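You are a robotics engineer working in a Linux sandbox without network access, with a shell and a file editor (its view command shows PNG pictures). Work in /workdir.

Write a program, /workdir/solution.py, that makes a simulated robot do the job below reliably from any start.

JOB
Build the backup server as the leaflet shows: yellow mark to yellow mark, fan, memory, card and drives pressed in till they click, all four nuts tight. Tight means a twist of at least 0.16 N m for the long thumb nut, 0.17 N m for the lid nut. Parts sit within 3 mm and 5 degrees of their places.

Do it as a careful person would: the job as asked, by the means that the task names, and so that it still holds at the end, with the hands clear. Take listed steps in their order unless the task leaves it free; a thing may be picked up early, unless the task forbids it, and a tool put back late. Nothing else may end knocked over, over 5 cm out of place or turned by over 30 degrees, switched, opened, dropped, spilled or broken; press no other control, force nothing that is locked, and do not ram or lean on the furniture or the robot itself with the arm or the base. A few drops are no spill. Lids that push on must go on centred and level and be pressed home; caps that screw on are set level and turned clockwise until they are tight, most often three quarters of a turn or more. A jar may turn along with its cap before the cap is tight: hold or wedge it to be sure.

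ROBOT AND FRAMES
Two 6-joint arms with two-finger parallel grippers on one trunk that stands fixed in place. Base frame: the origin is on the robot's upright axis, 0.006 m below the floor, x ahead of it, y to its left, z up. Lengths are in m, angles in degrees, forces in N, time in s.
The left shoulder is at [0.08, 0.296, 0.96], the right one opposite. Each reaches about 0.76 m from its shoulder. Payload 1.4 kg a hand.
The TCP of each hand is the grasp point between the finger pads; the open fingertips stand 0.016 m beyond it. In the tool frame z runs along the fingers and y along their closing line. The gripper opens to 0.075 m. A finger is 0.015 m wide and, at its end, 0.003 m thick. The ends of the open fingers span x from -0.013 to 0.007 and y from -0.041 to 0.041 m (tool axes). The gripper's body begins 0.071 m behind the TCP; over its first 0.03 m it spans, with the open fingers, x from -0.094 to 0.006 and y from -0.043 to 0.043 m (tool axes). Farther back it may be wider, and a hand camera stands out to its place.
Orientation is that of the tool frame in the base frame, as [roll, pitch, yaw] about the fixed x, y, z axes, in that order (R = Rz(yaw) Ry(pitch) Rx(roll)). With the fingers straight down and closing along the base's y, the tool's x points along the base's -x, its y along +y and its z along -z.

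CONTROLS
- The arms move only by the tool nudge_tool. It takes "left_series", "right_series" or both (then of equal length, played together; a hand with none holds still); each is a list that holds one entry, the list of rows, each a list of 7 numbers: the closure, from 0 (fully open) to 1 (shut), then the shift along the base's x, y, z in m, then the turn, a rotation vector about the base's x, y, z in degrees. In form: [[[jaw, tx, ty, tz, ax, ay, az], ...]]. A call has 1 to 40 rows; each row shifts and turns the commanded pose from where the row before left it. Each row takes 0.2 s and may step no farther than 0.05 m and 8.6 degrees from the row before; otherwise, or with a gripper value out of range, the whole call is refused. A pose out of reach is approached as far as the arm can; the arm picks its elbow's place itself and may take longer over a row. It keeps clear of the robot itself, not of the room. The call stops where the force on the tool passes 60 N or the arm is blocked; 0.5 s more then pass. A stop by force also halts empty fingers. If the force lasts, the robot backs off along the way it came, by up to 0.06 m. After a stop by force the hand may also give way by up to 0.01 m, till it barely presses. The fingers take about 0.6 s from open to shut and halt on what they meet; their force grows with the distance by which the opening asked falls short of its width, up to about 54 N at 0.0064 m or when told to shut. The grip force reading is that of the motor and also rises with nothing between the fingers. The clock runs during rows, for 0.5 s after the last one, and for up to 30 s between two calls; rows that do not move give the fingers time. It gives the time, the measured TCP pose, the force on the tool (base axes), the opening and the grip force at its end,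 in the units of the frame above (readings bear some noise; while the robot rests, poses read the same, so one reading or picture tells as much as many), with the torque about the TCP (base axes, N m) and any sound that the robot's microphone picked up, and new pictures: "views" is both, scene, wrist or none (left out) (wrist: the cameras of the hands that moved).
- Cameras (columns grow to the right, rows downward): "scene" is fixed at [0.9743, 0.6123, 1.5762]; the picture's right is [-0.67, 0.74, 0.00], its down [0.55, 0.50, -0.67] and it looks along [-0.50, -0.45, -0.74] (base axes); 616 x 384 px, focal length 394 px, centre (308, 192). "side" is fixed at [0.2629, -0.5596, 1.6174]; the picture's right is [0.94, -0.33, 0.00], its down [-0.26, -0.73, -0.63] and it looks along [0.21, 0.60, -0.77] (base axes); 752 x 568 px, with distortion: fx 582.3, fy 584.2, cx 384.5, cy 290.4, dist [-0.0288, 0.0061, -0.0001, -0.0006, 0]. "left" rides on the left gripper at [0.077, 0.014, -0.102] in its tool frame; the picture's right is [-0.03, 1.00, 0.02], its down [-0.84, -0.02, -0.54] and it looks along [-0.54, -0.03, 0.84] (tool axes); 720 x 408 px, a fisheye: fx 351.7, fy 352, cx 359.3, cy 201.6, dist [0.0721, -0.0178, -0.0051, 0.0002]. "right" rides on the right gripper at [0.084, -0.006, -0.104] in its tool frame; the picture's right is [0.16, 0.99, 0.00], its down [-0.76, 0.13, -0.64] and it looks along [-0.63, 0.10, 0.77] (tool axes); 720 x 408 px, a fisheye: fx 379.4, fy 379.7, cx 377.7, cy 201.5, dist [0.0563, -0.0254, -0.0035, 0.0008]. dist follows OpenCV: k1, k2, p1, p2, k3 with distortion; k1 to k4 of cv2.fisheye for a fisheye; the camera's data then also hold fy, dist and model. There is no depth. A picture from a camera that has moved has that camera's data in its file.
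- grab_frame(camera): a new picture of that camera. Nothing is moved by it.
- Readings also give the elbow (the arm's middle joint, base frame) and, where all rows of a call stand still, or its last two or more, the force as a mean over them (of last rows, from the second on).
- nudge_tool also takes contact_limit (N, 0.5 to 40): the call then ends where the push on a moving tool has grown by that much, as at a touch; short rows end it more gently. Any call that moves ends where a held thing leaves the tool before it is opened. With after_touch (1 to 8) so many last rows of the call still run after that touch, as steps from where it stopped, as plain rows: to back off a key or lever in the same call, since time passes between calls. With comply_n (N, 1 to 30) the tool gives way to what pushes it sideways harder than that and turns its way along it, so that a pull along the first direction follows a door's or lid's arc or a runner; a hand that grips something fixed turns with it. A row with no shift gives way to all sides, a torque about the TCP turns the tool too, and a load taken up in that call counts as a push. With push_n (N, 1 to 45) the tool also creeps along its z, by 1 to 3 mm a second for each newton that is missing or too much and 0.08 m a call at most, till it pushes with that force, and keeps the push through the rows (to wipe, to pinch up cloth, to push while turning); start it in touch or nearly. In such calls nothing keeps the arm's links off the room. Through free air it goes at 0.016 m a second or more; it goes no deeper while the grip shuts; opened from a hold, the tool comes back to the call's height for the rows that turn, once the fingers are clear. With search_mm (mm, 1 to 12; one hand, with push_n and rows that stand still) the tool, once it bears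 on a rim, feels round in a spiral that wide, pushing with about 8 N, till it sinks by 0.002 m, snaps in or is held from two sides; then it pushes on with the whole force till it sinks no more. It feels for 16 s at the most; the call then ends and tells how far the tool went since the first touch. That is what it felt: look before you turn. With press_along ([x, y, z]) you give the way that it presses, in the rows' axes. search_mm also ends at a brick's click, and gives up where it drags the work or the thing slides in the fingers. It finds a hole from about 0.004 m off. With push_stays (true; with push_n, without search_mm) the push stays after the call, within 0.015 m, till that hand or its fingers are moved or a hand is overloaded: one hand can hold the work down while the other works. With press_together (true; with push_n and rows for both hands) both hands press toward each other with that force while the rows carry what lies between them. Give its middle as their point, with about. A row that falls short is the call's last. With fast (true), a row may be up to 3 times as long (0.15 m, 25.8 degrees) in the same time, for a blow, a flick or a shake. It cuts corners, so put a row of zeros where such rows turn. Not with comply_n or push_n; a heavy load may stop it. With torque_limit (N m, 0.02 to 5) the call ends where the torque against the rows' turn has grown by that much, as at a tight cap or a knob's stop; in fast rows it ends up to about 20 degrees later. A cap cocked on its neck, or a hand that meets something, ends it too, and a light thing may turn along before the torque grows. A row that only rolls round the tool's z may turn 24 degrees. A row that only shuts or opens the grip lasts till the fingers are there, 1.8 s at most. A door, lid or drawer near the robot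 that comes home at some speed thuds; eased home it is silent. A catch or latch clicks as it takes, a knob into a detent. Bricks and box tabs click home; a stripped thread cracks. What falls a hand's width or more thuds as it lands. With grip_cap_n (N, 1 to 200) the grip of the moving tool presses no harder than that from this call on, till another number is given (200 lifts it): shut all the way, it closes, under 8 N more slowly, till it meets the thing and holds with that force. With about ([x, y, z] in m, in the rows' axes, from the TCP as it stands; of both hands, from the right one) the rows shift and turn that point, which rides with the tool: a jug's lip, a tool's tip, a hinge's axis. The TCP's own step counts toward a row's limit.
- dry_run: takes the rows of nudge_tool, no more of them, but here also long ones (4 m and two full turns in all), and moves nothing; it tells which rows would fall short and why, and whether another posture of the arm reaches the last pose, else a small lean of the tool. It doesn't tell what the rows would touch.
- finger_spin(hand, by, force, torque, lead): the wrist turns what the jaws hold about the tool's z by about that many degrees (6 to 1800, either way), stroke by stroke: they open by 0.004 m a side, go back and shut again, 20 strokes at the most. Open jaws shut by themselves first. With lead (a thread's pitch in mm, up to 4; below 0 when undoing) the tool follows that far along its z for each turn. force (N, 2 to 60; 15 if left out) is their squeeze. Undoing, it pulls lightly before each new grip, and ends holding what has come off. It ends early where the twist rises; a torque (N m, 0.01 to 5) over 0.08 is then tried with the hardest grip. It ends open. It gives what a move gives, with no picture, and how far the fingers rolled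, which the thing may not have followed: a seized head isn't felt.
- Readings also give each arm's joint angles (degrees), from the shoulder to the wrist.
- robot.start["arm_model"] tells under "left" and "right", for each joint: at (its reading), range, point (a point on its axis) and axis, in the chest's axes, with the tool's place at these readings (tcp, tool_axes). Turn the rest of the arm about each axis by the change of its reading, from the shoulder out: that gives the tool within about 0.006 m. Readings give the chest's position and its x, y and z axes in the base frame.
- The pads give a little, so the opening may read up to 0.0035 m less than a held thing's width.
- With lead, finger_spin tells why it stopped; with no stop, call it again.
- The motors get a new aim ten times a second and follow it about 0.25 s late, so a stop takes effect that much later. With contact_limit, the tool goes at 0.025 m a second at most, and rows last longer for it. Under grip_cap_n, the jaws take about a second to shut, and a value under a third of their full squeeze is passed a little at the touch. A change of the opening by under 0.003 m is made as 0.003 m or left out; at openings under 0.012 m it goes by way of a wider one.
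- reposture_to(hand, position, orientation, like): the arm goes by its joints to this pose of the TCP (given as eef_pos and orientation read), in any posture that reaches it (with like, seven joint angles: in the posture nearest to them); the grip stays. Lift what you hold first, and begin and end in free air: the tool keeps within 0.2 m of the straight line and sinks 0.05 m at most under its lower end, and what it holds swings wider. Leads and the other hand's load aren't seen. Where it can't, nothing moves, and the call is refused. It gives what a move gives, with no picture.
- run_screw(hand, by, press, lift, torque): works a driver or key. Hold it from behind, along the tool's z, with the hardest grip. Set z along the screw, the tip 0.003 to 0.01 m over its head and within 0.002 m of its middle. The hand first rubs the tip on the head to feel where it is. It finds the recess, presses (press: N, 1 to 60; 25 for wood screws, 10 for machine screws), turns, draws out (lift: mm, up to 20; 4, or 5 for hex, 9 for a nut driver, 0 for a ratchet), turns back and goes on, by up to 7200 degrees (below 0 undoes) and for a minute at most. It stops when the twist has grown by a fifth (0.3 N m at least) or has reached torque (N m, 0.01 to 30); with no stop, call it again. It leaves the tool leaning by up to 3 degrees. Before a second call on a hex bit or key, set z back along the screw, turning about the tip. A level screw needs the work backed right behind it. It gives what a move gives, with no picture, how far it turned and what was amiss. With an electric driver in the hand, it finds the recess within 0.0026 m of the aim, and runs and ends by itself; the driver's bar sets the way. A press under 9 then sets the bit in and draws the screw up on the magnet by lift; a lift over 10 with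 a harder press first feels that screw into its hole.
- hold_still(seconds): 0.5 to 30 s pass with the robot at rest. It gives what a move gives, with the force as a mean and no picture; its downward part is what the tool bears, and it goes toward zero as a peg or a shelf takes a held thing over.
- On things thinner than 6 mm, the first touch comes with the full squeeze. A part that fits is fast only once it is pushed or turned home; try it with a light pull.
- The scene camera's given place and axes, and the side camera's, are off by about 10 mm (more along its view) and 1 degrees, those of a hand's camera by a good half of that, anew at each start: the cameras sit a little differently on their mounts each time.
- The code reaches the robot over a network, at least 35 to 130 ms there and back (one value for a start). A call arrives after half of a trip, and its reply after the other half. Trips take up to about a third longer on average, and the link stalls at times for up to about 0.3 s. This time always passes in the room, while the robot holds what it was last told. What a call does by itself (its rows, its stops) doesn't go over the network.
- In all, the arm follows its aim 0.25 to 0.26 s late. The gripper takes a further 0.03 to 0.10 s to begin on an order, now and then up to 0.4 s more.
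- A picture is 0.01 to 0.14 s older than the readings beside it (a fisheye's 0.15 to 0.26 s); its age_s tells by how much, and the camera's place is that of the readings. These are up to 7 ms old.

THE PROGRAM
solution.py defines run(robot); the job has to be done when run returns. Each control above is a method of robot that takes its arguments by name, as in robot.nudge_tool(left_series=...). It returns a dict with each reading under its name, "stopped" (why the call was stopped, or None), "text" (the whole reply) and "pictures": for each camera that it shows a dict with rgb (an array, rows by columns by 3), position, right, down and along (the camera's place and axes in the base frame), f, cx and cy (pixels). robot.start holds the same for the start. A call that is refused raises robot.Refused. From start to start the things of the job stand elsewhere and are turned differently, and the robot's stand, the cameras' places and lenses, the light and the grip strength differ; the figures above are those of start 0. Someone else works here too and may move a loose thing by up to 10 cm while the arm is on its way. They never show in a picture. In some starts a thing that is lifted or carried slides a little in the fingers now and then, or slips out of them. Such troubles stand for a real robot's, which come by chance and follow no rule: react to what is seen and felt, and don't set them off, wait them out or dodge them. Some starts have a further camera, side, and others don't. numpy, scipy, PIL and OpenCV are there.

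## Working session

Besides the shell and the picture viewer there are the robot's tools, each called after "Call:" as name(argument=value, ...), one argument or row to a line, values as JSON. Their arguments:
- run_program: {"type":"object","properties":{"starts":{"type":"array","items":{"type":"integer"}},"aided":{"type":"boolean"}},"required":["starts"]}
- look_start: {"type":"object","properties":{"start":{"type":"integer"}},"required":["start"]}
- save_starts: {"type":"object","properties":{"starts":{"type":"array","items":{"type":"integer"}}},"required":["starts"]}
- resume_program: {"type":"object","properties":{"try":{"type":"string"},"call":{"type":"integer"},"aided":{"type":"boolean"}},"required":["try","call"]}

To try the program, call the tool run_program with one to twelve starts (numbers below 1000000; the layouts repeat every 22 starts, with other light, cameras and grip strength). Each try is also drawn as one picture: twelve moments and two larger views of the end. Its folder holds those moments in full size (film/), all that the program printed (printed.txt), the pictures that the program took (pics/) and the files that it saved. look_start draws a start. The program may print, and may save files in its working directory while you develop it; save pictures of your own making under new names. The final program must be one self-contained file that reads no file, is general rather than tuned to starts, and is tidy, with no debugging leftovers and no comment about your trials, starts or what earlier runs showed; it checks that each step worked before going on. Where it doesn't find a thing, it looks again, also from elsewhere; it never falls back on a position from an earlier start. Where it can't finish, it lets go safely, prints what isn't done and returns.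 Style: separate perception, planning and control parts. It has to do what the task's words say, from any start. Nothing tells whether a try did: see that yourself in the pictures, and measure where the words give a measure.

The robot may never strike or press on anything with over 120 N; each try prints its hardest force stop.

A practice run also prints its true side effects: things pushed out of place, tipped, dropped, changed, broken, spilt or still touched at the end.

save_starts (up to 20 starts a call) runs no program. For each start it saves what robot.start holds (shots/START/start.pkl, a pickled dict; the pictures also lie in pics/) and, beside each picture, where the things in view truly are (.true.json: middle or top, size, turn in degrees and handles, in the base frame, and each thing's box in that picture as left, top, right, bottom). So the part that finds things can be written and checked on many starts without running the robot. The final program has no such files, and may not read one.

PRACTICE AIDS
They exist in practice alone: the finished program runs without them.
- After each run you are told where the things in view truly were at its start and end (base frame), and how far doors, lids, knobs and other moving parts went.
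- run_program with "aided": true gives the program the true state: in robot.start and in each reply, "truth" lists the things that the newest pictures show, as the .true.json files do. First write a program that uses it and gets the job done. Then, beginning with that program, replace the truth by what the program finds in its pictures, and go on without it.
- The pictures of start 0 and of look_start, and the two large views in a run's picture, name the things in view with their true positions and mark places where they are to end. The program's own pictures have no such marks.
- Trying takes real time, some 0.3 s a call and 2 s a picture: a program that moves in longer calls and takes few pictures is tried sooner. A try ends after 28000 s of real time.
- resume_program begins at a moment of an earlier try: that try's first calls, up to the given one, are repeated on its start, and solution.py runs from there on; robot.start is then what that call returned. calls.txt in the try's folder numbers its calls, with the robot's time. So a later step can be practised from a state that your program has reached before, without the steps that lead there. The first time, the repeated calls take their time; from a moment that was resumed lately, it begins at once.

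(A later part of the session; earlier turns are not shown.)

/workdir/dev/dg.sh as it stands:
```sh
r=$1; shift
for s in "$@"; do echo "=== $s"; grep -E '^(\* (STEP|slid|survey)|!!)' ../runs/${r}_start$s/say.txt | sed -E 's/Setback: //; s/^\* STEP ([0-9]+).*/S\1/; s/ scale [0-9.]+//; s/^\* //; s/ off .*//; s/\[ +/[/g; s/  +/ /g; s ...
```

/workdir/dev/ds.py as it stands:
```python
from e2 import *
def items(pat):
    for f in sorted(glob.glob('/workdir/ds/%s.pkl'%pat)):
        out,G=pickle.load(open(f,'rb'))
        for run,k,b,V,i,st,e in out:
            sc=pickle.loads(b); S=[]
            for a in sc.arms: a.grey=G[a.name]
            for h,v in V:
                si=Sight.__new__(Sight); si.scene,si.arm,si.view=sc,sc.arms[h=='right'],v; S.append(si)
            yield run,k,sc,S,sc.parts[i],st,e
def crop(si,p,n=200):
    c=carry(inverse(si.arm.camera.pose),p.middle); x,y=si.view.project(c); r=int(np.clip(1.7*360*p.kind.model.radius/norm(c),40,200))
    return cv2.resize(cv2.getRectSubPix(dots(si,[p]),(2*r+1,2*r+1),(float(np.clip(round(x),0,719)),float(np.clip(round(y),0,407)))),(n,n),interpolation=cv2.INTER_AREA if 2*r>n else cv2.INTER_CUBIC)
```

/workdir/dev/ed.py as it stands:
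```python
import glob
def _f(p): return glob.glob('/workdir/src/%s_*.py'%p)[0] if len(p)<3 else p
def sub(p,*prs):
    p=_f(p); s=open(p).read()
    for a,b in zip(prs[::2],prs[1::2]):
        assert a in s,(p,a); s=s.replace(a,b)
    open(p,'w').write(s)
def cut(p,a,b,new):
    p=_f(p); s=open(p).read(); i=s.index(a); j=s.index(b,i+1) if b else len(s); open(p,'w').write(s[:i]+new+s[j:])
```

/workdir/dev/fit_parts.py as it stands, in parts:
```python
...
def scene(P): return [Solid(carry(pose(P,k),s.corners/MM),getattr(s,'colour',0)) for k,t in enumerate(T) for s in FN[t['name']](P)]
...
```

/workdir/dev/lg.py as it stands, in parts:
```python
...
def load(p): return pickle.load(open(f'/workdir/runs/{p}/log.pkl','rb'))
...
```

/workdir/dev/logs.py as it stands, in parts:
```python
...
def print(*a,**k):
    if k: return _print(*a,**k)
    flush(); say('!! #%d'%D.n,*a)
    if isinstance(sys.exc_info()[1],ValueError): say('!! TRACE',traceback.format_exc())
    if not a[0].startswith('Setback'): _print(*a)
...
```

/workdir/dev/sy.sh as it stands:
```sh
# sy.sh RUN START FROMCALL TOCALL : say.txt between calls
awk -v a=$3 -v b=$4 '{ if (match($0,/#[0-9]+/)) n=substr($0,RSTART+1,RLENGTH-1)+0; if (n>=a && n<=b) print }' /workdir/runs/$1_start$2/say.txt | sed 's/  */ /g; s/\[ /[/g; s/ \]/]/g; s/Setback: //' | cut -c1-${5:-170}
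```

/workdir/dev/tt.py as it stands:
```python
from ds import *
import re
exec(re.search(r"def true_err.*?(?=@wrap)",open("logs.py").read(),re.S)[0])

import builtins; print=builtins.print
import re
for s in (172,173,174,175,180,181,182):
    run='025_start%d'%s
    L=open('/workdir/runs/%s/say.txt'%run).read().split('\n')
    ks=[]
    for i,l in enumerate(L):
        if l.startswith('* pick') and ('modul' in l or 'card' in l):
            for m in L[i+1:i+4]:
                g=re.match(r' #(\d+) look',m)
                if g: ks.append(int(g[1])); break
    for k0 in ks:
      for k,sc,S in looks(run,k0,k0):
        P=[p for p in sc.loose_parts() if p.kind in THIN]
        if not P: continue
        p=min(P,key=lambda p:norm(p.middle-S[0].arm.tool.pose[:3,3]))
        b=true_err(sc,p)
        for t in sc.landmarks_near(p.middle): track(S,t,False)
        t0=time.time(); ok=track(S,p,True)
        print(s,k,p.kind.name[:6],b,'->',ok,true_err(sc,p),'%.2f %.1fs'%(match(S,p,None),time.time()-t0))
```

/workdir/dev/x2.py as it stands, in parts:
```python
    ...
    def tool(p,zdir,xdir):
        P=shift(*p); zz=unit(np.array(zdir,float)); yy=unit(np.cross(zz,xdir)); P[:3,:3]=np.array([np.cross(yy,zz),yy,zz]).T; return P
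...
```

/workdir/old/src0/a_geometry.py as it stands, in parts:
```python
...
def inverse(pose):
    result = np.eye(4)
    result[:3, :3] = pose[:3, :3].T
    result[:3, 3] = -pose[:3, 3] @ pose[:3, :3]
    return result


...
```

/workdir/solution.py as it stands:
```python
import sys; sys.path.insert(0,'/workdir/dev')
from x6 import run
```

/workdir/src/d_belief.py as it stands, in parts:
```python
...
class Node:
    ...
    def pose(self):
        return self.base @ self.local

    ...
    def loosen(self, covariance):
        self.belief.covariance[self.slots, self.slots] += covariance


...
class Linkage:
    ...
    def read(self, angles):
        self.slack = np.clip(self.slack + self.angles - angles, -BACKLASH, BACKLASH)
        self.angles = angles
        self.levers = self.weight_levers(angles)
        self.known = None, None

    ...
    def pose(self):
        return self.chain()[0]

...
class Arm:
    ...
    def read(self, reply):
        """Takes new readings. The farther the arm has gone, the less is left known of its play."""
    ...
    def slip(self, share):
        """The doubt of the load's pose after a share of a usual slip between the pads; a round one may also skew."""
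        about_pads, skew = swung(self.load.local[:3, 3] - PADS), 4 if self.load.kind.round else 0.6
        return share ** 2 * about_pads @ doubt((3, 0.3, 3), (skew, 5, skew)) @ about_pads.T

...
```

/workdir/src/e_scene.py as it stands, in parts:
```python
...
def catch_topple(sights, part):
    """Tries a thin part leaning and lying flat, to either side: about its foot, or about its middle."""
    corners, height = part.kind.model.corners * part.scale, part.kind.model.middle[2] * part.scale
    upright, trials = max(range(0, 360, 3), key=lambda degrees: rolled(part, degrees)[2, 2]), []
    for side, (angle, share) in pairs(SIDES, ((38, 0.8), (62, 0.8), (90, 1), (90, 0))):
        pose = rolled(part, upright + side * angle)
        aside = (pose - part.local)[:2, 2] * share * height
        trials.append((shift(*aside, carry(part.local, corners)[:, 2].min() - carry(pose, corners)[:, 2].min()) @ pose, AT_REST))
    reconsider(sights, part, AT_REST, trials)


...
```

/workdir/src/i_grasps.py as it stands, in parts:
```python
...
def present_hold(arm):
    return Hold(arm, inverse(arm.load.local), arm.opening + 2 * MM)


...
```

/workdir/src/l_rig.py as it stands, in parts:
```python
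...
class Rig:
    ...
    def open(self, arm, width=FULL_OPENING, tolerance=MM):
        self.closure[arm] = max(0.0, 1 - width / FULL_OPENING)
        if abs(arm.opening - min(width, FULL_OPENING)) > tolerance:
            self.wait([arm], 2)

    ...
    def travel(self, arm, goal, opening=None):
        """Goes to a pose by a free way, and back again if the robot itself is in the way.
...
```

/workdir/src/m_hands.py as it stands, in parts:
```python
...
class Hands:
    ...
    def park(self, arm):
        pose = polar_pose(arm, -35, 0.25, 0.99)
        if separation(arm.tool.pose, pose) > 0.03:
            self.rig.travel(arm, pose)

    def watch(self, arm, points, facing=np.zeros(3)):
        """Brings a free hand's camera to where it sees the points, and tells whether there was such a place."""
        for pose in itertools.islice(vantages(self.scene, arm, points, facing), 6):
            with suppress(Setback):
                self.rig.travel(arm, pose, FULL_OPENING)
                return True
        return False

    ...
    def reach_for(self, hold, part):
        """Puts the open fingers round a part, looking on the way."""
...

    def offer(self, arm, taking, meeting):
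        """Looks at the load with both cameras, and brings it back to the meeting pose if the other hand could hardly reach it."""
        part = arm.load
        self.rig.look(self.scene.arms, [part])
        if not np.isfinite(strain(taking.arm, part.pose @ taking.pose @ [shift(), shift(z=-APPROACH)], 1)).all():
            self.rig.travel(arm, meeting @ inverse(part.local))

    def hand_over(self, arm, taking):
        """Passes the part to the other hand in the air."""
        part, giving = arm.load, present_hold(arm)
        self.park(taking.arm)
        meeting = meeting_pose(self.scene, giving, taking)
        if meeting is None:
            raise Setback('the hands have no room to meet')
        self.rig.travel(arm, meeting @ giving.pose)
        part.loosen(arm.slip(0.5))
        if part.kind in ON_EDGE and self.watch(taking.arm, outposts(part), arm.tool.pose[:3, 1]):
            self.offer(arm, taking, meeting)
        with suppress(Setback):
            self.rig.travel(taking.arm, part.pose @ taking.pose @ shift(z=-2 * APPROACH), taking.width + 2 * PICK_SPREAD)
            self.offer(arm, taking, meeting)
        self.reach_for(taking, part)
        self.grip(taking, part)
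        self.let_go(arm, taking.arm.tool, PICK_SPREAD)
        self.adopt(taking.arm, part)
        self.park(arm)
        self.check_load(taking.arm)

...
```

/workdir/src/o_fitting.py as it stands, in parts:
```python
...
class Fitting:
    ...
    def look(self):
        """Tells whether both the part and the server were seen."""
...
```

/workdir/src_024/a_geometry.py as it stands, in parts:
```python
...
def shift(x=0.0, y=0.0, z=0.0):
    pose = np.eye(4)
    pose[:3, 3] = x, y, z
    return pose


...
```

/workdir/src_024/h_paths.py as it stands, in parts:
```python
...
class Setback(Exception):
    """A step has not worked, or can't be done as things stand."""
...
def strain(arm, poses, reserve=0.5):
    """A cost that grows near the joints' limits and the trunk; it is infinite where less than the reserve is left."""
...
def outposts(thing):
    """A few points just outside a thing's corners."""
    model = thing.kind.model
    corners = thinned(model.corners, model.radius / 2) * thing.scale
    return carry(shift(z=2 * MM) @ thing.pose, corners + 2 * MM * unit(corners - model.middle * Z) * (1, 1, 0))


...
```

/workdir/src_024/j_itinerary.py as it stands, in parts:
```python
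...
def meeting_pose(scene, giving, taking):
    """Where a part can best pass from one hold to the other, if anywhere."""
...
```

```bash
cd /workdir/dev && sed -i "s/r' #(/r' +#(/" tt.py && python tt.py 2>&1 | tail -40
```

```text
172 922 memory (2, 8, 9) -> True (3, 7, 9) 0.65 0.3s
172 981 memory (4, 4, 105) -> True (12, 73, 105) 0.84 0.3s
172 1006 networ (2, 0, 1) -> True (2, 1, 1) 0.85 0.4s
173 565 memory (2, 3, 9) -> True (2, 10, 9) 0.81 0.4s
173 612 memory (2, 2, 9) -> True (3, 5, 9) 0.90 0.4s
173 675 networ (2, 0, 1) -> True (3, 1, 1) 0.66 0.4s
174 827 memory (3, 13, 62) -> True (6, 62, 62) 0.88 0.4s
174 852 memory (3, 6, 9) -> True (3, 6, 9) 0.90 0.3s
174 903 memory (6, 61, 90) -> True (5, 88, 90) 0.86 0.4s
174 924 memory (2, 89, 90) -> True (5, 90, 90) 0.79 0.5s
174 990 networ (7, 1, 1) -> True (2, 2, 1) 0.84 0.4s
175 744 memory (3, 11, 47) -> True (3, 47, 47) 0.63 0.4s
175 748 memory (23, 11, 47) -> False (23, 11, 47) 0.12 0.4s
175 771 memory (2, 12, 47) -> True (4, 47, 47) 0.62 0.4s
175 1115 memory (1, 12, 47) -> True (2, 49, 47) 0.83 0.4s
175 1131 memory (2, 29, 45) -> True (4, 40, 45) 0.77 0.3s
175 1190 networ (3, 1, 1) -> True (2, 2, 1) 0.68 0.4s
180 738 memory (2, 10, 9) -> True (1, 10, 9) 0.72 0.3s
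180 838 memory (3, 102, 104) -> True (1, 102, 104) 0.80 0.4s
180 937 networ (6, 1, 0) -> True (9, 0, 0) 0.79 0.4s
181 640 memory (5, 5, 9) -> True (2, 7, 9) 0.67 0.4s
181 730 memory (2, 9, 9) -> True (2, 9, 9) 0.76 0.4s
181 795 networ (1, 106, 95) -> True (2, 96, 95) 0.80 0.4s
182 677 memory (3, 0, 9) -> True (2, 4, 9) 0.56 0.4s
182 715 memory (2, 10, 9) -> True (1, 8, 9) 0.75 0.4s
182 913 networ (19, 1, 96) -> True (1, 95, 96) 0.78 0.5s
182 918 networ (1, 95, 96) -> True (2, 95, 96) 0.84 0.4s
```

```bash
cd /workdir/dev && sed -i 's/((38, 0.8), (62, 0.8), (90, 1), (90, 0))/((38, 0.8), (62, 0.8), (90, 1), (90, 0), (104, 0.7))/' ../src/e_scene.py && python tt.py 2>&1 | sed -n '2p;9,10p;19p'; cat x7.py; cat x6.py; ls ../runs/025_start174/ck_* ../runs/025_start175/ck_*  | xargs -n1 basename | tr '\n' ' '
```

```text
172 981 memory (4, 4, 105) -> True (12, 73, 105) 0.84 0.3s
174 903 memory (6, 61, 90) -> True (5, 88, 90) 0.86 0.5s
174 924 memory (2, 89, 90) -> True (5, 90, 90) 0.79 0.5s
180 838 memory (3, 102, 104) -> True (1, 102, 104) 0.80 0.4s
# resume from a checkpoint: res.txt = run checkpoint seats...
from x6 import *
def run(robot):
    r,ck,*seats=open('/workdir/dev/res.txt').read().split()
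    j,D.truth=pickle.load(open('/workdir/runs/%s/ck_%s.pkl'%(r,ck),'rb'))
    if isinstance(j,tuple): j=j[0]
    D.job=j; j.rig.robot=LogRobot(robot)
    try:
        for k in seats:
            if k.isdigit(): j.persist(j.install,SEATS[int(k)],tries=5)
            else: j.persist(getattr(j,k[:-1]),STAGES[int(k[-1])],tries=3)
    except Exception: say(traceback.format_exc()); print(traceback.format_exc()[-300:])
import e2
exec(compile(open('/workdir/dev/logs.py').read(),'logs.py','exec'),e2.__dict__)
from e2 import *
def run(robot):
    try: e2.run(LogRobot(robot))
    except Exception: say(traceback.format_exc()); print(traceback.format_exc()[-300:])
def build(s):
    D.job=s; s.find(s.scene.things,2)
    for stage in STAGES:
        s.persist(s.bring_frame,stage,tries=3)
        if stage in (SLOTS,BAYS): s.persist(s.bring_board,stage,tries=2)
        for n,seat in enumerate(stage+SLOTS*(stage is BAYS)):
            k=SEATS.index(seat)
            if D.t>3200 or (k in(2,3,4) and SEATS[1] not in s.done) or (k>10 and SEATS[10] not in s.done) or (n>=len(stage) and seat not in s.done): continue
            if not s.persist(s.install,seat,tries=4):
                with suppress(Setback): s.empty_hands()
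                for a in s.scene.arms:
                    if a.load:
                        with suppress(Setback): s.hands.park(a)
                        a.load.parent=None; a.load=None; s.rig.open(a)
        if stage is not SLOTS: s.persist(s.return_board,tries=2)
Job.build=build
ck_ov0_62.pkl ck_ov10_1204.pkl ck_ov11_1240.pkl ck_ov12_1332.pkl ck_ov1_137.pkl ck_ov2_177.pkl ck_ov3_377.pkl ck_ov3_582.pkl ck_ov4_799.pkl ck_ov5_865.pkl ck_ov6_961.pkl ck_ov7_1006.pkl ck_ov8_1067.pkl ck_ov9_1130.pkl ck_p0_119.pkl ck_p10_1224.pkl ck_p11_1317.pkl ck_p12_1439.pkl ck_p1_161.pkl ck_p2_331.pkl ck_p3_757.pkl ck_p4_824.pkl ck_p5_1162.pkl ck_p5_900.pkl ck_p6_1164.pkl ck_p6_987.pkl ck_p7_1031.pkl ck_p7_1166.pkl ck_p8_1110.pkl ck_p9_1160.pkl ck_pbring_board_1050.pkl ck_pbring_board_849.pkl ck_pbring_frame_1031.pkl ck_pbring_frame_1188.pkl ck_pbring_frame_48.pkl ck_pbring_frame_849.pkl ck_preturn_board_1188.pkl ck_preturn_board_1439.pkl ck_preturn_board_824.pkl ck_survey_16.pkl ck_survey_489.pkl ck_survey_849.pkl ck_ov0_116.pkl ck_ov10_1453.pkl ck_ov11_1490.pkl ck_ov12_1628.pkl ck_ov1_235.pkl ck_ov2_293.pkl ck_ov3_531.pkl ck_ov4_715.pkl ck_ov5_1074.pkl ck_ov5_787.pkl ck_ov7_1272.pkl ck_ov8_1336.pkl ck_ov9_1382.pkl ck_p0_218.pkl ck_p10_1472.pkl ck_p11_1610.pkl ck_p12_1717.pkl ck_p1_252.pkl ck_p2_482.pkl ck_p3_698.pkl ck_p4_741.pkl ck_p5_1112.pkl ck_p5_1416.pkl ck_p6_1186.pkl ck_p7_1297.pkl ck_p7_1418.pkl ck_p8_1366.pkl ck_p9_1414.pkl ck_pbring_board_1318.pkl ck_pbring_board_741.pkl ck_pbring_frame_100.pkl ck_pbring_frame_1297.pkl ck_pbring_frame_1439.pkl ck_pbring_frame_741.pkl ck_preturn_board_1439.pkl ck_preturn_board_1717.pkl ck_preturn_board_741.pkl ck_survey_1172.pkl ck_survey_16.pkl ck_survey_174.pkl ck_survey_197.pkl ck_survey_768.pkl 
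```

```bash
cd /workdir && sed -i 's/((38, 0.8), (62, 0.8), (90, 1), (90, 0), (104, 0.7))/((38, 0.8), (62, 0.8), (90, 1), (90, 0))/' src/e_scene.py && echo "025_start175 pbring_board_741 5 6" > dev/res.txt; sed 's/x6/x7/' dev/stub.py > solution.py
```

```text
(no output)
```

Call:
resume_program(
  try="025_start175",
  call=741,
  aided=true,
)

```text
start 175: the program ran to its end; ended at 1636 s after 175 calls; force stops 0; side effects: the hand isn't clear of sv ram1; picture: runs/026_start175/film.png
truly, at the start (base frame, m): server frame middle [0.55, 0.069, 0.797], turned -93.0 degrees; processor middle [0.392, -0.128, 0.758], turned 10.0 degrees; heat sink middle [0.354, 0.027, 0.752], turned -98.0 degrees; server lid middle [0.559, 0.341, 0.762], turned 174.0 degrees; long thumb nut middle [0.483, -0.297, 0.756], turned 48.0 degrees; long thumb nut middle [0.534, -0.293, 0.756], turned 39.0 degrees; processor fan middle [0.51, -0.398, 0.747], turned -76.0 degrees; memory module middle [0.456, -0.176, 0.764], turned -93.0 degrees; memory module middle [0.494, -0.197, 0.764], turned 76.0 degrees; network card middle [0.538, -0.179, 0.776], turned 177.0 degrees; backup drive middle [0.583, -0.183, 0.784], turned -3.0 degrees; backup drive middle [0.627, -0.186, 0.784], turned -3.0 degrees; lid nut middle [0.517, 0.49, 0.748], turned -114.0 degrees; lid nut middle [0.397, 0.126, 0.748], turned -102.0 degrees; lid board middle [0.534, 0.344, 0.743], turned -96.0 degrees; server parts board middle [0.494, -0.215, 0.753], turned -93.0 degrees
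truly, at the end (base frame, m): server frame middle [0.419, 0.068, 0.797], turned -93.0 degrees; processor middle [0.421, 0.09, 0.76], turned -93.0 degrees; heat sink middle [0.421, 0.089, 0.775], turned -93.0 degrees; server lid middle [0.559, 0.341, 0.762], turned 174.0 degrees; long thumb nut middle [0.418, 0.043, 0.788], turned -11.0 degrees; long thumb nut middle [0.423, 0.136, 0.789], turned 44.0 degrees; processor fan middle [0.421, 0.088, 0.792], turned -3.0 degrees; memory module middle [0.483, 0.086, 0.771], turned -93.0 degrees; memory module middle [0.357, 0.093, 0.771], turned -93.0 degrees; network card middle [0.538, -0.179, 0.776], turned 176.0 degrees; backup drive middle [0.582, -0.183, 0.784], turned -4.0 degrees; backup drive middle [0.626, -0.186, 0.784], turned -4.0 degrees; lid nut middle [0.517, 0.49, 0.748], turned -114.0 degrees; lid nut middle [0.39, -0.186, 0.756], turned 164.0 degrees; lid board middle [0.534, 0.344, 0.743], turned -96.0 degrees; server parts board middle [0.494, -0.213, 0.753], turned -94.0 degrees
truly, parts that move: door lever turns from 0 (shut) to 40 (open) degrees: -0 at the start, -0 to -0 on the way, -0 at the end
```

```bash
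cd /workdir/dev && sh dg.sh 026 175; grep -E "width|!!|^\*" ../runs/026_start175/say.txt | cut -c1-120; cd ..; echo "025_start172 survey_1003 6" > dev/res.txt
```

```text
=== 175
S5;S6;!! #62 memory module has been moved.;!! #87 right arm cannot reach that far.;survey #106 board:(15, 0, 0);
* STEP 5 memory module
* pick #0 modul r(lean 40 off 19 wedge 0) slant 40
  width 6.2/6.8 52.9
* => modul est 0.1 -0.4 0.4 true [-0.2 -0.2  1.2  0.   1. ] click True lean 0.3
* STEP 6 memory module
* pick #59 modul r(lean 10 off 27 wedge 0) slant 16
!! #62 Setback: the memory module has been moved.
* pick #64 modul r(lean 54 off 18 wedge -4) slant 53
  width 7.0/6.8 52.9
* hand over #84 l(lean 120 off 48 wedge 0)
!! #87 Setback: the right arm cannot reach that far.
* survey #106 scale 1.044 board:(15, 0, 0)
* hand over #106 l(lean 150 off 52 wedge 0)
  width 6.2/6.8 52.9
* hand over #128 r(lean 10 off 2 wedge 0)
  width 6.2/6.8 52.9
* => modul est 0.6 -0.0 1.2 true [-0.6  0.   1.2  0.   1. ] click True lean 0.8
```

Call:
resume_program(
  try="025_start172",
  call=1003,
  aided=true,
)

```text
start 172: the program ran to its end; ended at 1665 s after 74 calls; force stops 0; side effects: the hand isn't clear of sv ram0; picture: runs/027_start172/film.png
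truly, at the start (base frame, m): server frame middle [0.539, 0.019, 0.79], turned -78.0 degrees; processor middle [0.42, -0.206, 0.755], turned -5.0 degrees; heat sink middle [0.401, -0.357, 0.757], turned 14.0 degrees; server lid middle [0.566, 0.339, 0.759], turned 176.0 degrees; long thumb nut middle [0.518, -0.37, 0.753], turned 44.0 degrees; long thumb nut middle [0.549, -0.387, 0.753], turned 120.0 degrees; processor fan middle [0.349, -0.159, 0.744], turned -144.0 degrees; memory module middle [0.474, -0.274, 0.761], turned -93.0 degrees; memory module middle [0.519, -0.254, 0.761], turned -95.0 degrees; network card middle [0.558, -0.257, 0.771], turned 175.0 degrees; backup drive middle [0.579, -0.28, 0.778], turned -14.0 degrees; backup drive middle [0.638, -0.265, 0.778], turned -5.0 degrees; lid nut middle [0.375, 0.116, 0.745], turned -53.0 degrees; lid nut middle [0.345, 0.058, 0.745], turned 138.0 degrees; lid board middle [0.531, 0.33, 0.741], turned -93.0 degrees; server parts board middle [0.517, -0.288, 0.751], turned -95.0 degrees
truly, at the end (base frame, m): server frame middle [0.42, -0.025, 0.79], turned -89.0 degrees; processor middle [0.42, -0.006, 0.756], turned -89.0 degrees; heat sink middle [0.42, -0.006, 0.77], turned 90.0 degrees; server lid middle [0.566, 0.339, 0.759], turned 176.0 degrees; long thumb nut middle [0.42, -0.048, 0.782], turned 43.0 degrees; long thumb nut middle [0.419, 0.036, 0.783], turned 126.0 degrees; processor fan middle [0.42, -0.006, 0.786], turned -90.0 degrees; memory module middle [0.362, -0.007, 0.767], turned -89.0 degrees; memory module middle [0.477, -0.005, 0.767], turned -89.0 degrees; network card middle [0.56, -0.258, 0.771], turned 177.0 degrees; backup drive middle [0.581, -0.281, 0.778], turned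 -12.0 degrees; backup drive middle [0.64, -0.264, 0.778], turned -3.0 degrees; lid nut middle [0.399, 0.267, 0.753], turned 51.0 degrees; lid nut middle [0.403, -0.268, 0.753], turned 143.0 degrees; server parts board middle [0.52, -0.29, 0.751], turned -93.0 degrees; lid board middle [0.531, 0.33, 0.741], turned -93.0 degrees
```

```bash
cd /workdir/dev; grep -E "width|!!|^\*" ../runs/027_start172/say.txt | cut -c1-120; sh sy.sh 026 175 58 90 170 | grep -v checkpoint; sed -n 150,234p ../src/h_paths.py
```

```text
* STEP 6 memory module
* pick #0 modul r(lean 90 off 2 wedge -90) slant 11
  width 30.4/31.7 48.9
* hand over #18 l(lean 0 off 23 wedge 0)
  width 5.5/6.2 53.3
* => modul est 4.0 0.2 6.9 true [ 0.2 -0.2  1.9  0.   0. ] click True lean 0.5
 #59 look l:frame 0.70/260 d0.2 r:frame 0.54/180 d1.8 l:sink 0.86/170 d0.7 r:sink 0.59/128 d1.0 r:modul 0.94/128 d0.9 l:modul 0.91/176 d0.6
* => modul est 0.1 -0.4 0.4 true [-0.2 -0.2 1.2 0. 1.] click True lean 0.3
* STEP 6 memory module
* pick #59 modul r(lean 10 off 27 wedge 0) slant 16
 #62 look r:board 1.00/117 d1.7 r:modul 0.93/196 d6.1
!! #62 the memory module has been moved.
* pick #64 modul r(lean 54 off 18 wedge -4) slant 53
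 #66 look r:board 0.99/100 d3.0 r:modul 0.57/251 d2.6
 #72 look r:modul 0.70/222 d2.3
 miss [2. 0.5 0.8 0.2 -0.5 -0.1]
 width 7.0/6.8 52.9
 lift 0 27
 #83 look MISS modul
 #84 look r:modul 0.56/130 d7.3
 in hand [2. -8.1 7. 14.2 -9.1 7.1]
* hand over #84 l(lean 120 off 48 wedge 0)
 vantage True el 23 d 0.20 apart 86 cpu 0.1
 #87 look l:modul 1.00/133 d11.3 r:modul 0.85/275 d1.4
!! #87 the right arm cannot reach that far.
 #88 look r:modul 0.87/278 d0.8
    return pose


def joint_line(arm, start, end, stride):
    """Angles from start (left out) to end, in steps that move the hand by about the stride."""
    steps = steps_through(arm.linkage.forward(np.linspace(start, end, 7))[0])
    count = int(6 * max(norm(steps[:, :3]).max(), 0.2 * norm(steps[:, 3:]).max()) / stride) + 1
    return np.linspace(start, end, count + 1)[1:]


def route(scene, arm, goal, opening):
    """Joint angles to pass through, so that the tool comes to the goal without touching anything."""
    if not np.isfinite(strain(arm, goal, 0)):
        raise Setback(f'the {arm.name} arm cannot reach that far')
    neighbour, opening = taken_by(scene.other(arm)), max(opening, arm.opening)
    bodies = scene.bodies(without=[arm.load]) + [OFF_LIMITS]
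    heights = 0.03, 0.06, 0.1, 0.15, 0.21
    sides = [[end] + [raised(arm, end, height) for height in heights] for end in (arm.linkage.pose, goal)]
    stops = arm.linkage.angles_for(np.array(sides[0] + sides[1]))
    first, last = 0, len(sides[0])
    stops[first] = arm.linkage.angles
    drawn_in = (stops[first] + stops[last]) / 2
    drawn_in[1:4] = arm.linkage.angles_for(polar_pose(arm, 0, 0.28, 0.98))[1:4]
    stops = np.vstack([stops, drawn_in])
    places = arm.linkage.truly(stops)[0][:, :3, 3]

    def room(angles):
        spheres = arm_spheres(arm, angles, opening)
        return np.minimum(gaps(spheres, bodies), sphere_gaps(spheres, neighbour))

    at_ends = room(stops[[first, last]])

    @lru_cache(maxsize=None)
    def shortfall(a, b):
        if a == b:
            return 0.0
        angles = joint_line(arm, stops[a], stops[b], 0.018)
        from_ends = norm(arm.linkage.truly(angles)[0][:, None, :3, 3] - places[[first, last]])
        return (np.minimum(0.02, (at_ends + 0.2 * from_ends).min(1) - 2 * MM) - room(angles)).max()

    ways = [(first, a, via, b, last) for a, b in pairs(range(last), range(last, 2 * last)) for via in (a, 2 * last)]
    ways.sort(key=lambda way: scene.varied(10 * norm(np.diff(places[list(way)], axis=0)).sum()))
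    for allowance in 0, 0.005, 0.011:
        for way in ways:
            if all(shortfall(way[k], way[k + 1]) <= allowance for k in (0, 3, 1, 2)):
                return stops[list(dict.fromkeys(way))]
    raise Setback(f'the {arm.name} arm finds no free way')


def outposts(thing):
    """A few points just outside a thing's corners."""
    model = thing.kind.model
    corners = thinned(model.corners, model.radius / 2) * thing.scale
    return carry(shift(z=2 * MM) @ thing.pose, corners + 2 * MM * unit(corners - model.middle * Z) * (1, 1, 0))


def vantages(scene, arm, points, facing):
    """Tool poses, best first, from which the arm's camera sees the points and the server.

    It had best look along the facing line, if there is one, and from another side than the other camera."""
    other, middle = scene.other(arm), points.mean(0)
    bearings = turn(Z, range(0, 360, 20))[:, None] @ turn(Y, (112, 125, 140, 155)) @ turn(Z, -90)
    eyes = (shift(*middle) @ bearings.reshape(-1, 1, 4, 4) @ [shift(z=-d) for d in (0.2, 0.245, 0.285, 0.33, 0.4, 0.48)]).reshape(-1, 4, 4)
    cameras = eyes[:, None] @ (turn(Z, range(0, 360, 30))[:, None] @ turn(X, (-20, -11, -2))).reshape(-1, 4, 4)
    bodies, to_cameras = scene.bodies(without=[arm.load]), inverse(cameras)

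    def seen(point):
        blockers = [body._replace(pose=shift(*-point) @ body.pose) for body in bodies + [other.body()]]
        right, down, _ = np.moveaxis(unit(carry(to_cameras, [point])[..., 0, :]), -1, 0)
        above_fingers = (down > -0.48) & (down < 0.05) & (abs(right) < 0.72)
        return above_fingers & np.isinf(cast(blockers, unit(eyes[:, :3, 3] - point))[0])[:, None]

    shares = [np.mean([seen(point) for point in group], 0) for group in (points, np.vstack(list(map(outposts, scene.landmarks()))))]
    alike = eyes[:, :3, 2] @ unit(middle - other.camera.pose[:3, 3])
    costs = 2 * np.square(alike) - 4 * abs(eyes[:, :3, 2] @ facing) + 1.5 * (eyes[:, 2, 2] < -0.8)
    costs = scene.varied(costs + 15 * norm(eyes[:, :3, 3] - middle))[:, None]
    tools = cameras.reshape(-1, 4, 4) @ inverse(arm.camera.local)
    costs = (costs - 2 * np.log(shares[0] + 0.05) - 1.5 * np.log(shares[1] + 0.05)).ravel() + 0.3 * strain(arm, tools, 1)
    neighbour = taken_by(other) + (0, 0, -0.02, 0.02)
    order = np.argsort(costs)[:np.isfinite(costs).sum()]
    for batch in np.array_split(order, 1 + len(order) // 40):
        spheres = arm_spheres(arm, arm.linkage.angles_for(tools[batch]), FULL_OPENING)
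        for index in np.flatnonzero(gaps(spheres, bodies + [OFF_LIMITS]) > 0.02):
            if sphere_gaps(spheres[index][None], neighbour)[0] > 0.02:
                yield tools[batch[index]]
```

```bash
cd /workdir/dev && cat > /tmp/e.py <<'EOF'
from ed import *
cut('m','    def offer(self','        self.reach_for(taking, part)','''    def hold_out(self, arm, taking):
        """Brings the load to where the other hand can take it."""
        self.park(taking.arm)
        meeting = meeting_pose(self.scene, present_hold(arm), taking)
        if meeting is None:
            raise Setback('the hands have no room to meet')
        self.rig.travel(arm, meeting @ inverse(arm.load.local))
        arm.load.loosen(arm.slip(0.5))

    def size_up(self, arm, taking):
        """Looks at the load with both cameras, and holds it out anew if the other hand could not reach it after all."""
        self.rig.look(self.scene.arms, [arm.load])
        if not np.isfinite(strain(taking.arm, arm.load.pose @ taking.pose @ [shift(), shift(z=-APPROACH)], 0.2)).all():
            self.hold_out(arm, taking)

    def hand_over(self, arm, taking):
        """Passes the part to the other hand in the air."""
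        part = arm.load
        self.hold_out(arm, taking)
        if part.kind in ON_EDGE and self.watch(taking.arm, outposts(part), arm.tool.pose[:3, 1]):
            self.size_up(arm, taking)
        with suppress(Setback):
            self.rig.travel(taking.arm, part.pose @ taking.pose @ shift(z=-2 * APPROACH), taking.width + 2 * PICK_SPREAD)
            self.size_up(arm, taking)
''')
EOF
PYTHONPATH=. python /tmp/e.py; cd ..; cat src/*.py > solution.py; cat > dev/lint.py <<'EOF'
import ast,re,collections,builtins
s=open('/workdir/solution.py').read(); t=ast.parse(s)
L=s.split('\n'); print(len(L),'lines; longest',max(map(len,L)),'; >130:',sum(len(l)>130 for l in L),'>120:',sum(len(l)>120 for l in L))
words=collections.Counter(re.findall(r'\w+',s))
defs=set()
for n in ast.walk(t):
    if isinstance(n,(ast.FunctionDef,ast.ClassDef)): defs.add(n.name)
    if isinstance(n,ast.Name) and isinstance(n.ctx,ast.Store): defs.add(n.id)
    if isinstance(n,ast.Attribute) and isinstance(n.ctx,ast.Store): defs.add(n.attr)
    if isinstance(n,ast.alias): defs.add((n.asname or n.name).split('.')[0])
    if isinstance(n,ast.arg): defs.add(n.arg)
    if isinstance(n,ast.ExceptHandler) and n.name: defs.add(n.name)
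loads={n.id for n in ast.walk(t) if isinstance(n,ast.Name) and isinstance(n.ctx,ast.Load)}
attrs={n.attr for n in ast.walk(t) if isinstance(n,ast.Attribute) and isinstance(n.ctx,ast.Load)}
print('unused',sorted(d for d in defs if d not in loads and d not in attrs and not d.startswith('_')))
print('undefined',sorted(loads-defs-set(dir(builtins))))
for f in ast.walk(t):
    if isinstance(f,ast.FunctionDef):
        st={n.id for n in ast.walk(f) if isinstance(n,ast.Name) and isinstance(n.ctx,ast.Store)}|{a.arg for a in f.args.args}
        ld={n.id for n in ast.walk(f) if isinstance(n,ast.Name) and isinstance(n.ctx,ast.Load)}
        if st-ld-{'_','self'}: print(f.name,st-ld-{'_','self'})
print(re.findall(r'.*(?:\bopen\(|truth|pickle|print\().*',re.sub(r'.*(?:rig|self)\.open\(.*','',s)))
EOF
python dev/lint.py; sed -n 1,40p solution.py; cp -r src src_028
```

```text
3470 lines; longest 144 ; >130: 20 >120: 98
unused ['COOLING', 'run', 'wrapped']
undefined []
handing_over {'widths'}
['    def open(self, arm, width=FULL_OPENING, tolerance=MM):', "                print(f'Setback: {setback}.')", '        print(f\'Not done: {", ".join(undone)}.\' if undone else \'The server is built.\')']
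"""Builds the backup server with two arms, guided by the hand cameras."""

import itertools
import re
from collections import namedtuple
from contextlib import contextmanager, suppress
from functools import cached_property, lru_cache, partial, reduce

import cv2
import numpy as np
from scipy.ndimage import grey_erosion, map_coordinates
from scipy.spatial import ConvexHull
from scipy.spatial.transform import Rotation

# =============================================================================
# Geometry: poses are 4 x 4 matrices, lengths are in m, angles in degrees
# =============================================================================

MM = 0.001
X, Y, Z = np.eye(3)


def shift(x=0.0, y=0.0, z=0.0):
    pose = np.eye(4)
    pose[:3, 3] = x, y, z
    return pose


def turn(axis, degrees):
    """The turn about a unit axis by an angle, or by each of many."""
    x, y, z = axis
    skew = np.array([(0, -z, y, 0), (z, 0, -x, 0), (-y, x, 0, 0), (0, 0, 0, 0)])
    angles = np.radians(np.asarray(degrees, float)[..., None, None])
    return np.eye(4) + np.sin(angles) * skew + (1 - np.cos(angles)) * (skew @ skew)


inverse = np.linalg.inv


def carry(pose, points):
```

```bash
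cd /workdir; grep -n "def wrapped" -B2 -A4 src/*.py; grep -n "def handing_over" -A14 src/j*.py; head -c 200 solution.py; python -c "import solution" && echo ok; df -h /workdir | tail -1
```

```text
src/a_geometry.py-96-
src/a_geometry.py-97-
src/a_geometry.py:98:def wrapped(degrees):
src/a_geometry.py-99-    return (degrees + 180.0) % 360.0 - 180.0
src/a_geometry.py-100-
src/a_geometry.py-101-
src/a_geometry.py-102-def lever(offsets):
151:    def handing_over(self, arm, poses, widths):
152-        """For each grasp the costs of getting to the seat by way of each of the other hand's holds, and these holds."""
153-        other = self.scene.other(arm)
154-        costs = self.handovers(arm, poses, meeting_ease(self.scene, arm, poses)) + self.relayed[other]
155-        return costs, [[Hold(other, pose, width) for pose, width, _ in zip(*self.grasps[other])]] * len(poses)
156-
157-    def standing(self, arm, poses, widths):
158-        """For each grasp the cost of getting to the seat by standing the part somewhere, and the resting pose."""
159-        takers = {taker: grasps._replace(costs=self.direct[taker] + DETOUR) for taker, grasps in self.grasps.items()}
160-        return set_down_costs(self.scene, arm, self.part, poses, widths, takers, self.scene.bodies(without=[self.part]))
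161-
162-    def laying(self, arm, poses, widths):
163-        """The same for a nut that is first laid on its side, so that it can be taken at a slant and then stood up."""
164-        part, onward = self.part, self.least + 2 * DETOUR + 4
165-        takers = {taker: grasps._replace(costs=np.where(abs(slant(grasps.poses) - 45) < 6, grasps.costs + onward, np.inf))
"""Builds the backup server with two arms, guided by the hand cameras."""

import itertools
import re
from collections import namedtuple
from contextlib import contextmanager, suppress
from functools ok
/dev/vda        252G   16G   66G  19% /
```

```bash
cd /workdir; sed -i '98,101d' src/a_geometry.py; cat src/*.py > solution.py; python dev/lint.py | head -3; rm -rf src_028; cp -r src src_028
```

```text
3466 lines; longest 144 ; >130: 20 >120: 98
unused ['COOLING', 'run']
undefined []
```

Call:
run_program(
  starts=[198,199,200,201],
)

```text
start 198: the program ran to its end; ended at 2474 s after 1481 calls; force stops 0; side effects: none; picture: runs/028_start198/film.png
truly, at the start (base frame, m): server frame middle [0.534, 0.158, 0.797], turned -67.0 degrees; processor middle [0.404, -0.091, 0.763], turned -8.0 degrees; heat sink middle [0.432, -0.204, 0.765], turned -83.0 degrees; server lid middle [0.501, 0.441, 0.768], turned -170.0 degrees; long thumb nut middle [0.526, -0.197, 0.773], turned -53.0 degrees; long thumb nut middle [0.575, -0.182, 0.761], turned 48.0 degrees; processor fan middle [0.513, -0.304, 0.753], turned -70.0 degrees; memory module middle [0.474, -0.111, 0.768], turned -74.0 degrees; memory module middle [0.51, -0.101, 0.768], turned -74.0 degrees; network card middle [0.546, -0.09, 0.779], turned -164.0 degrees; backup drive middle [0.584, -0.08, 0.786],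 turned 16.0 degrees; backup drive middle [0.621, -0.069, 0.786], turned 16.0 degrees; lid nut middle [0.32, 0.5, 0.762], turned 78.0 degrees; lid nut middle [0.393, 0.066, 0.754], turned -33.0 degrees; lid board middle [0.482, 0.43, 0.75], turned -81.0 degrees; server parts board middle [0.52, -0.132, 0.759], turned -74.0 degrees
truly, at the end (base frame, m): server frame middle [0.413, 0.108, 0.797], turned -90.0 degrees; processor middle [0.414, 0.126, 0.764], turned -90.0 degrees; heat sink middle [0.414, 0.125, 0.778], turned -90.0 degrees; server lid middle [0.413, 0.108, 0.849], turned 90.0 degrees; long thumb nut middle [0.413, 0.085, 0.789], turned -55.0 degrees; long thumb nut middle [0.414, 0.167, 0.79], turned -64.0 degrees; memory module middle [0.469, 0.126, 0.774], turned -91.0 degrees; memory module middle [0.357, 0.126, 0.775], turned -90.0 degrees; network card middle [0.414, 0.203, 0.784], turned -90.0 degrees; backup drive middle [0.413, 0.041, 0.789], turned 90.0 degrees; backup drive middle [0.413, 0.013, 0.789], turned 90.0 degrees; lid nut middle [0.332, 0.219, 0.845], turned 102.0 degrees; lid nut middle [0.494, -0.004, 0.845], turned 162.0 degrees; lid board middle [0.482, 0.43, 0.75], turned -81.0 degrees
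Setback: the network card does not go into its slot.
Setback: the network card does not go into its slot.
Setback: the fingers do not get round the backup drive.
The server is built.

start 199: the program ran to its end; ended at 1805 s after 1134 calls; force stops 0; side effects: none; picture: runs/028_start199/film.png
truly, at the start (base frame, m): server frame middle [0.588, -0.006, 0.797], turned -92.0 degrees; processor middle [0.389, -0.2, 0.762], turned 1.0 degrees; heat sink middle [0.347, -0.371, 0.764], turned 48.0 degrees; server lid middle [0.602, 0.328, 0.767], turned 7.0 degrees; long thumb nut middle [0.436, -0.343, 0.76], turned 90.0 degrees; long thumb nut middle [0.502, -0.36, 0.772], turned 170.0 degrees; processor fan middle [0.557, -0.444, 0.751], turned -6.0 degrees; memory module middle [0.447, -0.251, 0.768], turned -92.0 degrees; memory module middle [0.486, -0.252, 0.768], turned -92.0 degrees; network card middle [0.525, -0.253, 0.779], turned 178.0 degrees; backup drive middle [0.566, -0.255, 0.786], turned -2.0 degrees; backup drive middle [0.607, -0.257, 0.786], turned -2.0 degrees; lid nut middle [0.444, 0.083, 0.752], turned 144.0 degrees; lid nut middle [0.407, 0.41, 0.752], turned 84.0 degrees; server parts board middle [0.486, -0.286, 0.758], turned -92.0 degrees; lid board middle [0.552, 0.277, 0.748], turned -91.0 degrees
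truly, at the end (base frame, m): server frame middle [0.407, -0.036, 0.797], turned -92.0 degrees; processor middle [0.408, -0.016, 0.764], turned -92.0 degrees; server lid middle [0.408, -0.036, 0.852], turned -92.0 degrees; long thumb nut middle [0.409, 0.026, 0.79], turned -106.0 degrees; long thumb nut middle [0.406, -0.059, 0.79], turned -178.0 degrees; processor fan middle [0.409, -0.017, 0.793], turned 89.0 degrees; memory module middle [0.466, -0.018, 0.775], turned -92.0 degrees; memory module middle [0.35, -0.014, 0.775], turned -92.0 degrees; network card middle [0.411, 0.064, 0.784], turned -92.0 degrees; backup drive middle [0.405, -0.105, 0.79], turned -92.0 degrees; backup drive middle [0.404, -0.134, 0.79], turned 88.0 degrees; lid nut middle [0.326, 0.084, 0.848], turned -177.0 degrees; lid nut middle [0.489, -0.155, 0.848], turned 92.0 degrees; door lever middle [0.132, 0.773, 1.025], turned to -0.0 degrees (shut 0.0, open 40.0); server parts board middle [0.486, -0.287, 0.758], turned -93.0 degrees; lid board middle [0.552, 0.277, 0.748], turned -91.0 degrees
truly, parts that move: door lever turns from 0 (shut) to 40 (open) degrees: -0 at the start, -0 to -0 on the way, -0 at the end
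The server is built.

start 200: the program ran to its end; ended at 2738 s after 1547 calls; force stops 0; side effects: none; picture: runs/028_start200/film.png
truly, at the start (base frame, m): server frame middle [0.589, -0.066, 0.797], turned 138.0 degrees; processor middle [0.362, -0.146, 0.758], turned 169.0 degrees; heat sink middle [0.29, -0.097, 0.752], turned -136.0 degrees; server lid middle [0.748, 0.166, 0.763], turned 142.0 degrees; long thumb nut middle [0.334, -0.32, 0.756], turned 5.0 degrees; long thumb nut middle [0.359, -0.363, 0.756], turned -12.0 degrees; processor fan middle [0.533, -0.461, 0.746], turned -43.0 degrees; memory module middle [0.386, -0.232, 0.764], turned -128.0 degrees; memory module middle [0.419, -0.258, 0.764], turned -128.0 degrees; network card middle [0.453, -0.282, 0.776], turned 142.0 degrees; backup drive middle [0.487, -0.31, 0.784], turned -38.0 degrees; backup drive middle [0.522, -0.337, 0.784], turned -38.0 degrees; lid nut middle [0.491, 0.145, 0.747], turned -94.0 degrees; lid nut middle [0.388, -0.01, 0.747], turned -91.0 degrees; server parts board middle [0.396, -0.286, 0.753], turned -128.0 degrees
truly, at the end (base frame, m): server frame middle [0.52, -0.014, 0.797], turned -145.0 degrees; processor middle [0.537, -0.002, 0.76], turned -145.0 degrees; heat sink middle [0.537, -0.003, 0.775], turned -146.0 degrees; server lid middle [0.714, 0.188, 0.763], turned 141.0 degrees; long thumb nut middle [0.499, -0.029, 0.788], turned 110.0 degrees; long thumb nut middle [0.576, 0.024, 0.789], turned -123.0 degrees; processor fan middle [0.537, -0.003, 0.792], turned 35.0 degrees; memory module middle [0.573, -0.055, 0.771], turned -145.0 degrees; memory module middle [0.501, 0.05, 0.771], turned -145.0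 degrees; network card middle [0.609, 0.047, 0.783], turned -145.0 degrees; backup drive middle [0.457, -0.058, 0.788], turned 35.0 degrees; backup drive middle [0.431, -0.076, 0.788], turned 35.0 degrees; lid nut middle [0.349, -0.21, 0.756], turned -79.0 degrees; lid nut middle [0.424, -0.419, 0.756], turned 151.0 degrees; server parts board middle [0.394, -0.293, 0.753], turned -126.0 degrees
Setback: the fingers have missed the long thumb nut.
Setback: the memory module does not come over its seat.
Setback: no server lid was within reach.
Setback: the server lid has not followed the fingertips.
Setback: the server lid has not followed the fingertips.
Setback: no server lid was within reach.
Setback: no server lid was within reach.
Setback: no server lid was within reach.
Setback: no server lid was within reach.
Not done: server lid, lid nut, lid nut.

start 201: the program ran to its end; ended at 1184 s after 715 calls; force stops 0; side effects: none; picture: runs/028_start201/film.png
truly, at the start (base frame, m): server frame middle [0.543, 0.057, 0.794], turned -68.0 degrees; processor middle [0.402, -0.137, 0.759], turned -172.0 degrees; heat sink middle [0.375, -0.3, 0.761], turned 79.0 degrees; server lid middle [0.527, 0.359, 0.764], turned -171.0 degrees; long thumb nut middle [0.445, -0.3, 0.769], turned 126.0 degrees; long thumb nut middle [0.538, -0.285, 0.757], turned -115.0 degrees; processor fan middle [0.654, -0.374, 0.749], turned -71.0 degrees; memory module middle [0.464, -0.185, 0.765], turned -91.0 degrees; memory module middle [0.502, -0.185, 0.765], turned -91.0 degrees; network card middle [0.54, -0.185, 0.775], turned 179.0 degrees; backup drive middle [0.58, -0.187, 0.782], turned -1.0 degrees; backup drive middle [0.619, -0.187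, 0.782], turned -1.0 degrees; lid nut middle [0.305, 0.348, 0.75], turned -91.0 degrees; lid nut middle [0.32, 0.152, 0.75], turned 14.0 degrees; lid board middle [0.502, 0.346, 0.746], turned -84.0 degrees; server parts board middle [0.502, -0.218, 0.755], turned -91.0 degrees
truly, at the end (base frame, m): server frame middle [0.388, 0.029, 0.794], turned -85.0 degrees; processor middle [0.387, 0.049, 0.761], turned -85.0 degrees; heat sink middle [0.387, 0.047, 0.775], turned 94.0 degrees; server lid middle [0.527, 0.359, 0.764], turned -171.0 degrees; long thumb nut middle [0.39, 0.007, 0.786], turned -39.0 degrees; long thumb nut middle [0.383, 0.089, 0.786], turned -118.0 degrees; processor fan middle [0.387, 0.047, 0.79], turned 5.0 degrees; memory module middle [0.446, 0.053, 0.773], turned -85.0 degrees; memory module middle [0.496, -0.185, 0.765], turned -91.0 degrees; network card middle [0.535, -0.185, 0.775], turned 179.0 degrees; backup drive middle [0.575, -0.186, 0.782], turned -1.0 degrees; backup drive middle [0.614, -0.187, 0.782], turned -1.0 degrees; lid nut middle [0.305, 0.348, 0.75], turned -91.0 degrees; lid nut middle [0.326, 0.233, 0.75], turned 119.0 degrees; lid board middle [0.502, 0.346, 0.746], turned -84.0 degrees; server parts board middle [0.497, -0.218, 0.755], turned -91.0 degrees
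Setback: the fingers do not get round the memory module.
Setback: the left arm cannot reach that far.
Setback: the left arm cannot reach that far.
Setback: the fingers do not get round the memory module.
Setback: the left arm cannot reach that far.
Setback: the left arm cannot reach that far.
Setback: the left arm cannot reach that far.
Not done: memory module, memory module, network card, backup drive, backup drive, server lid, lid nut, lid nut.
```

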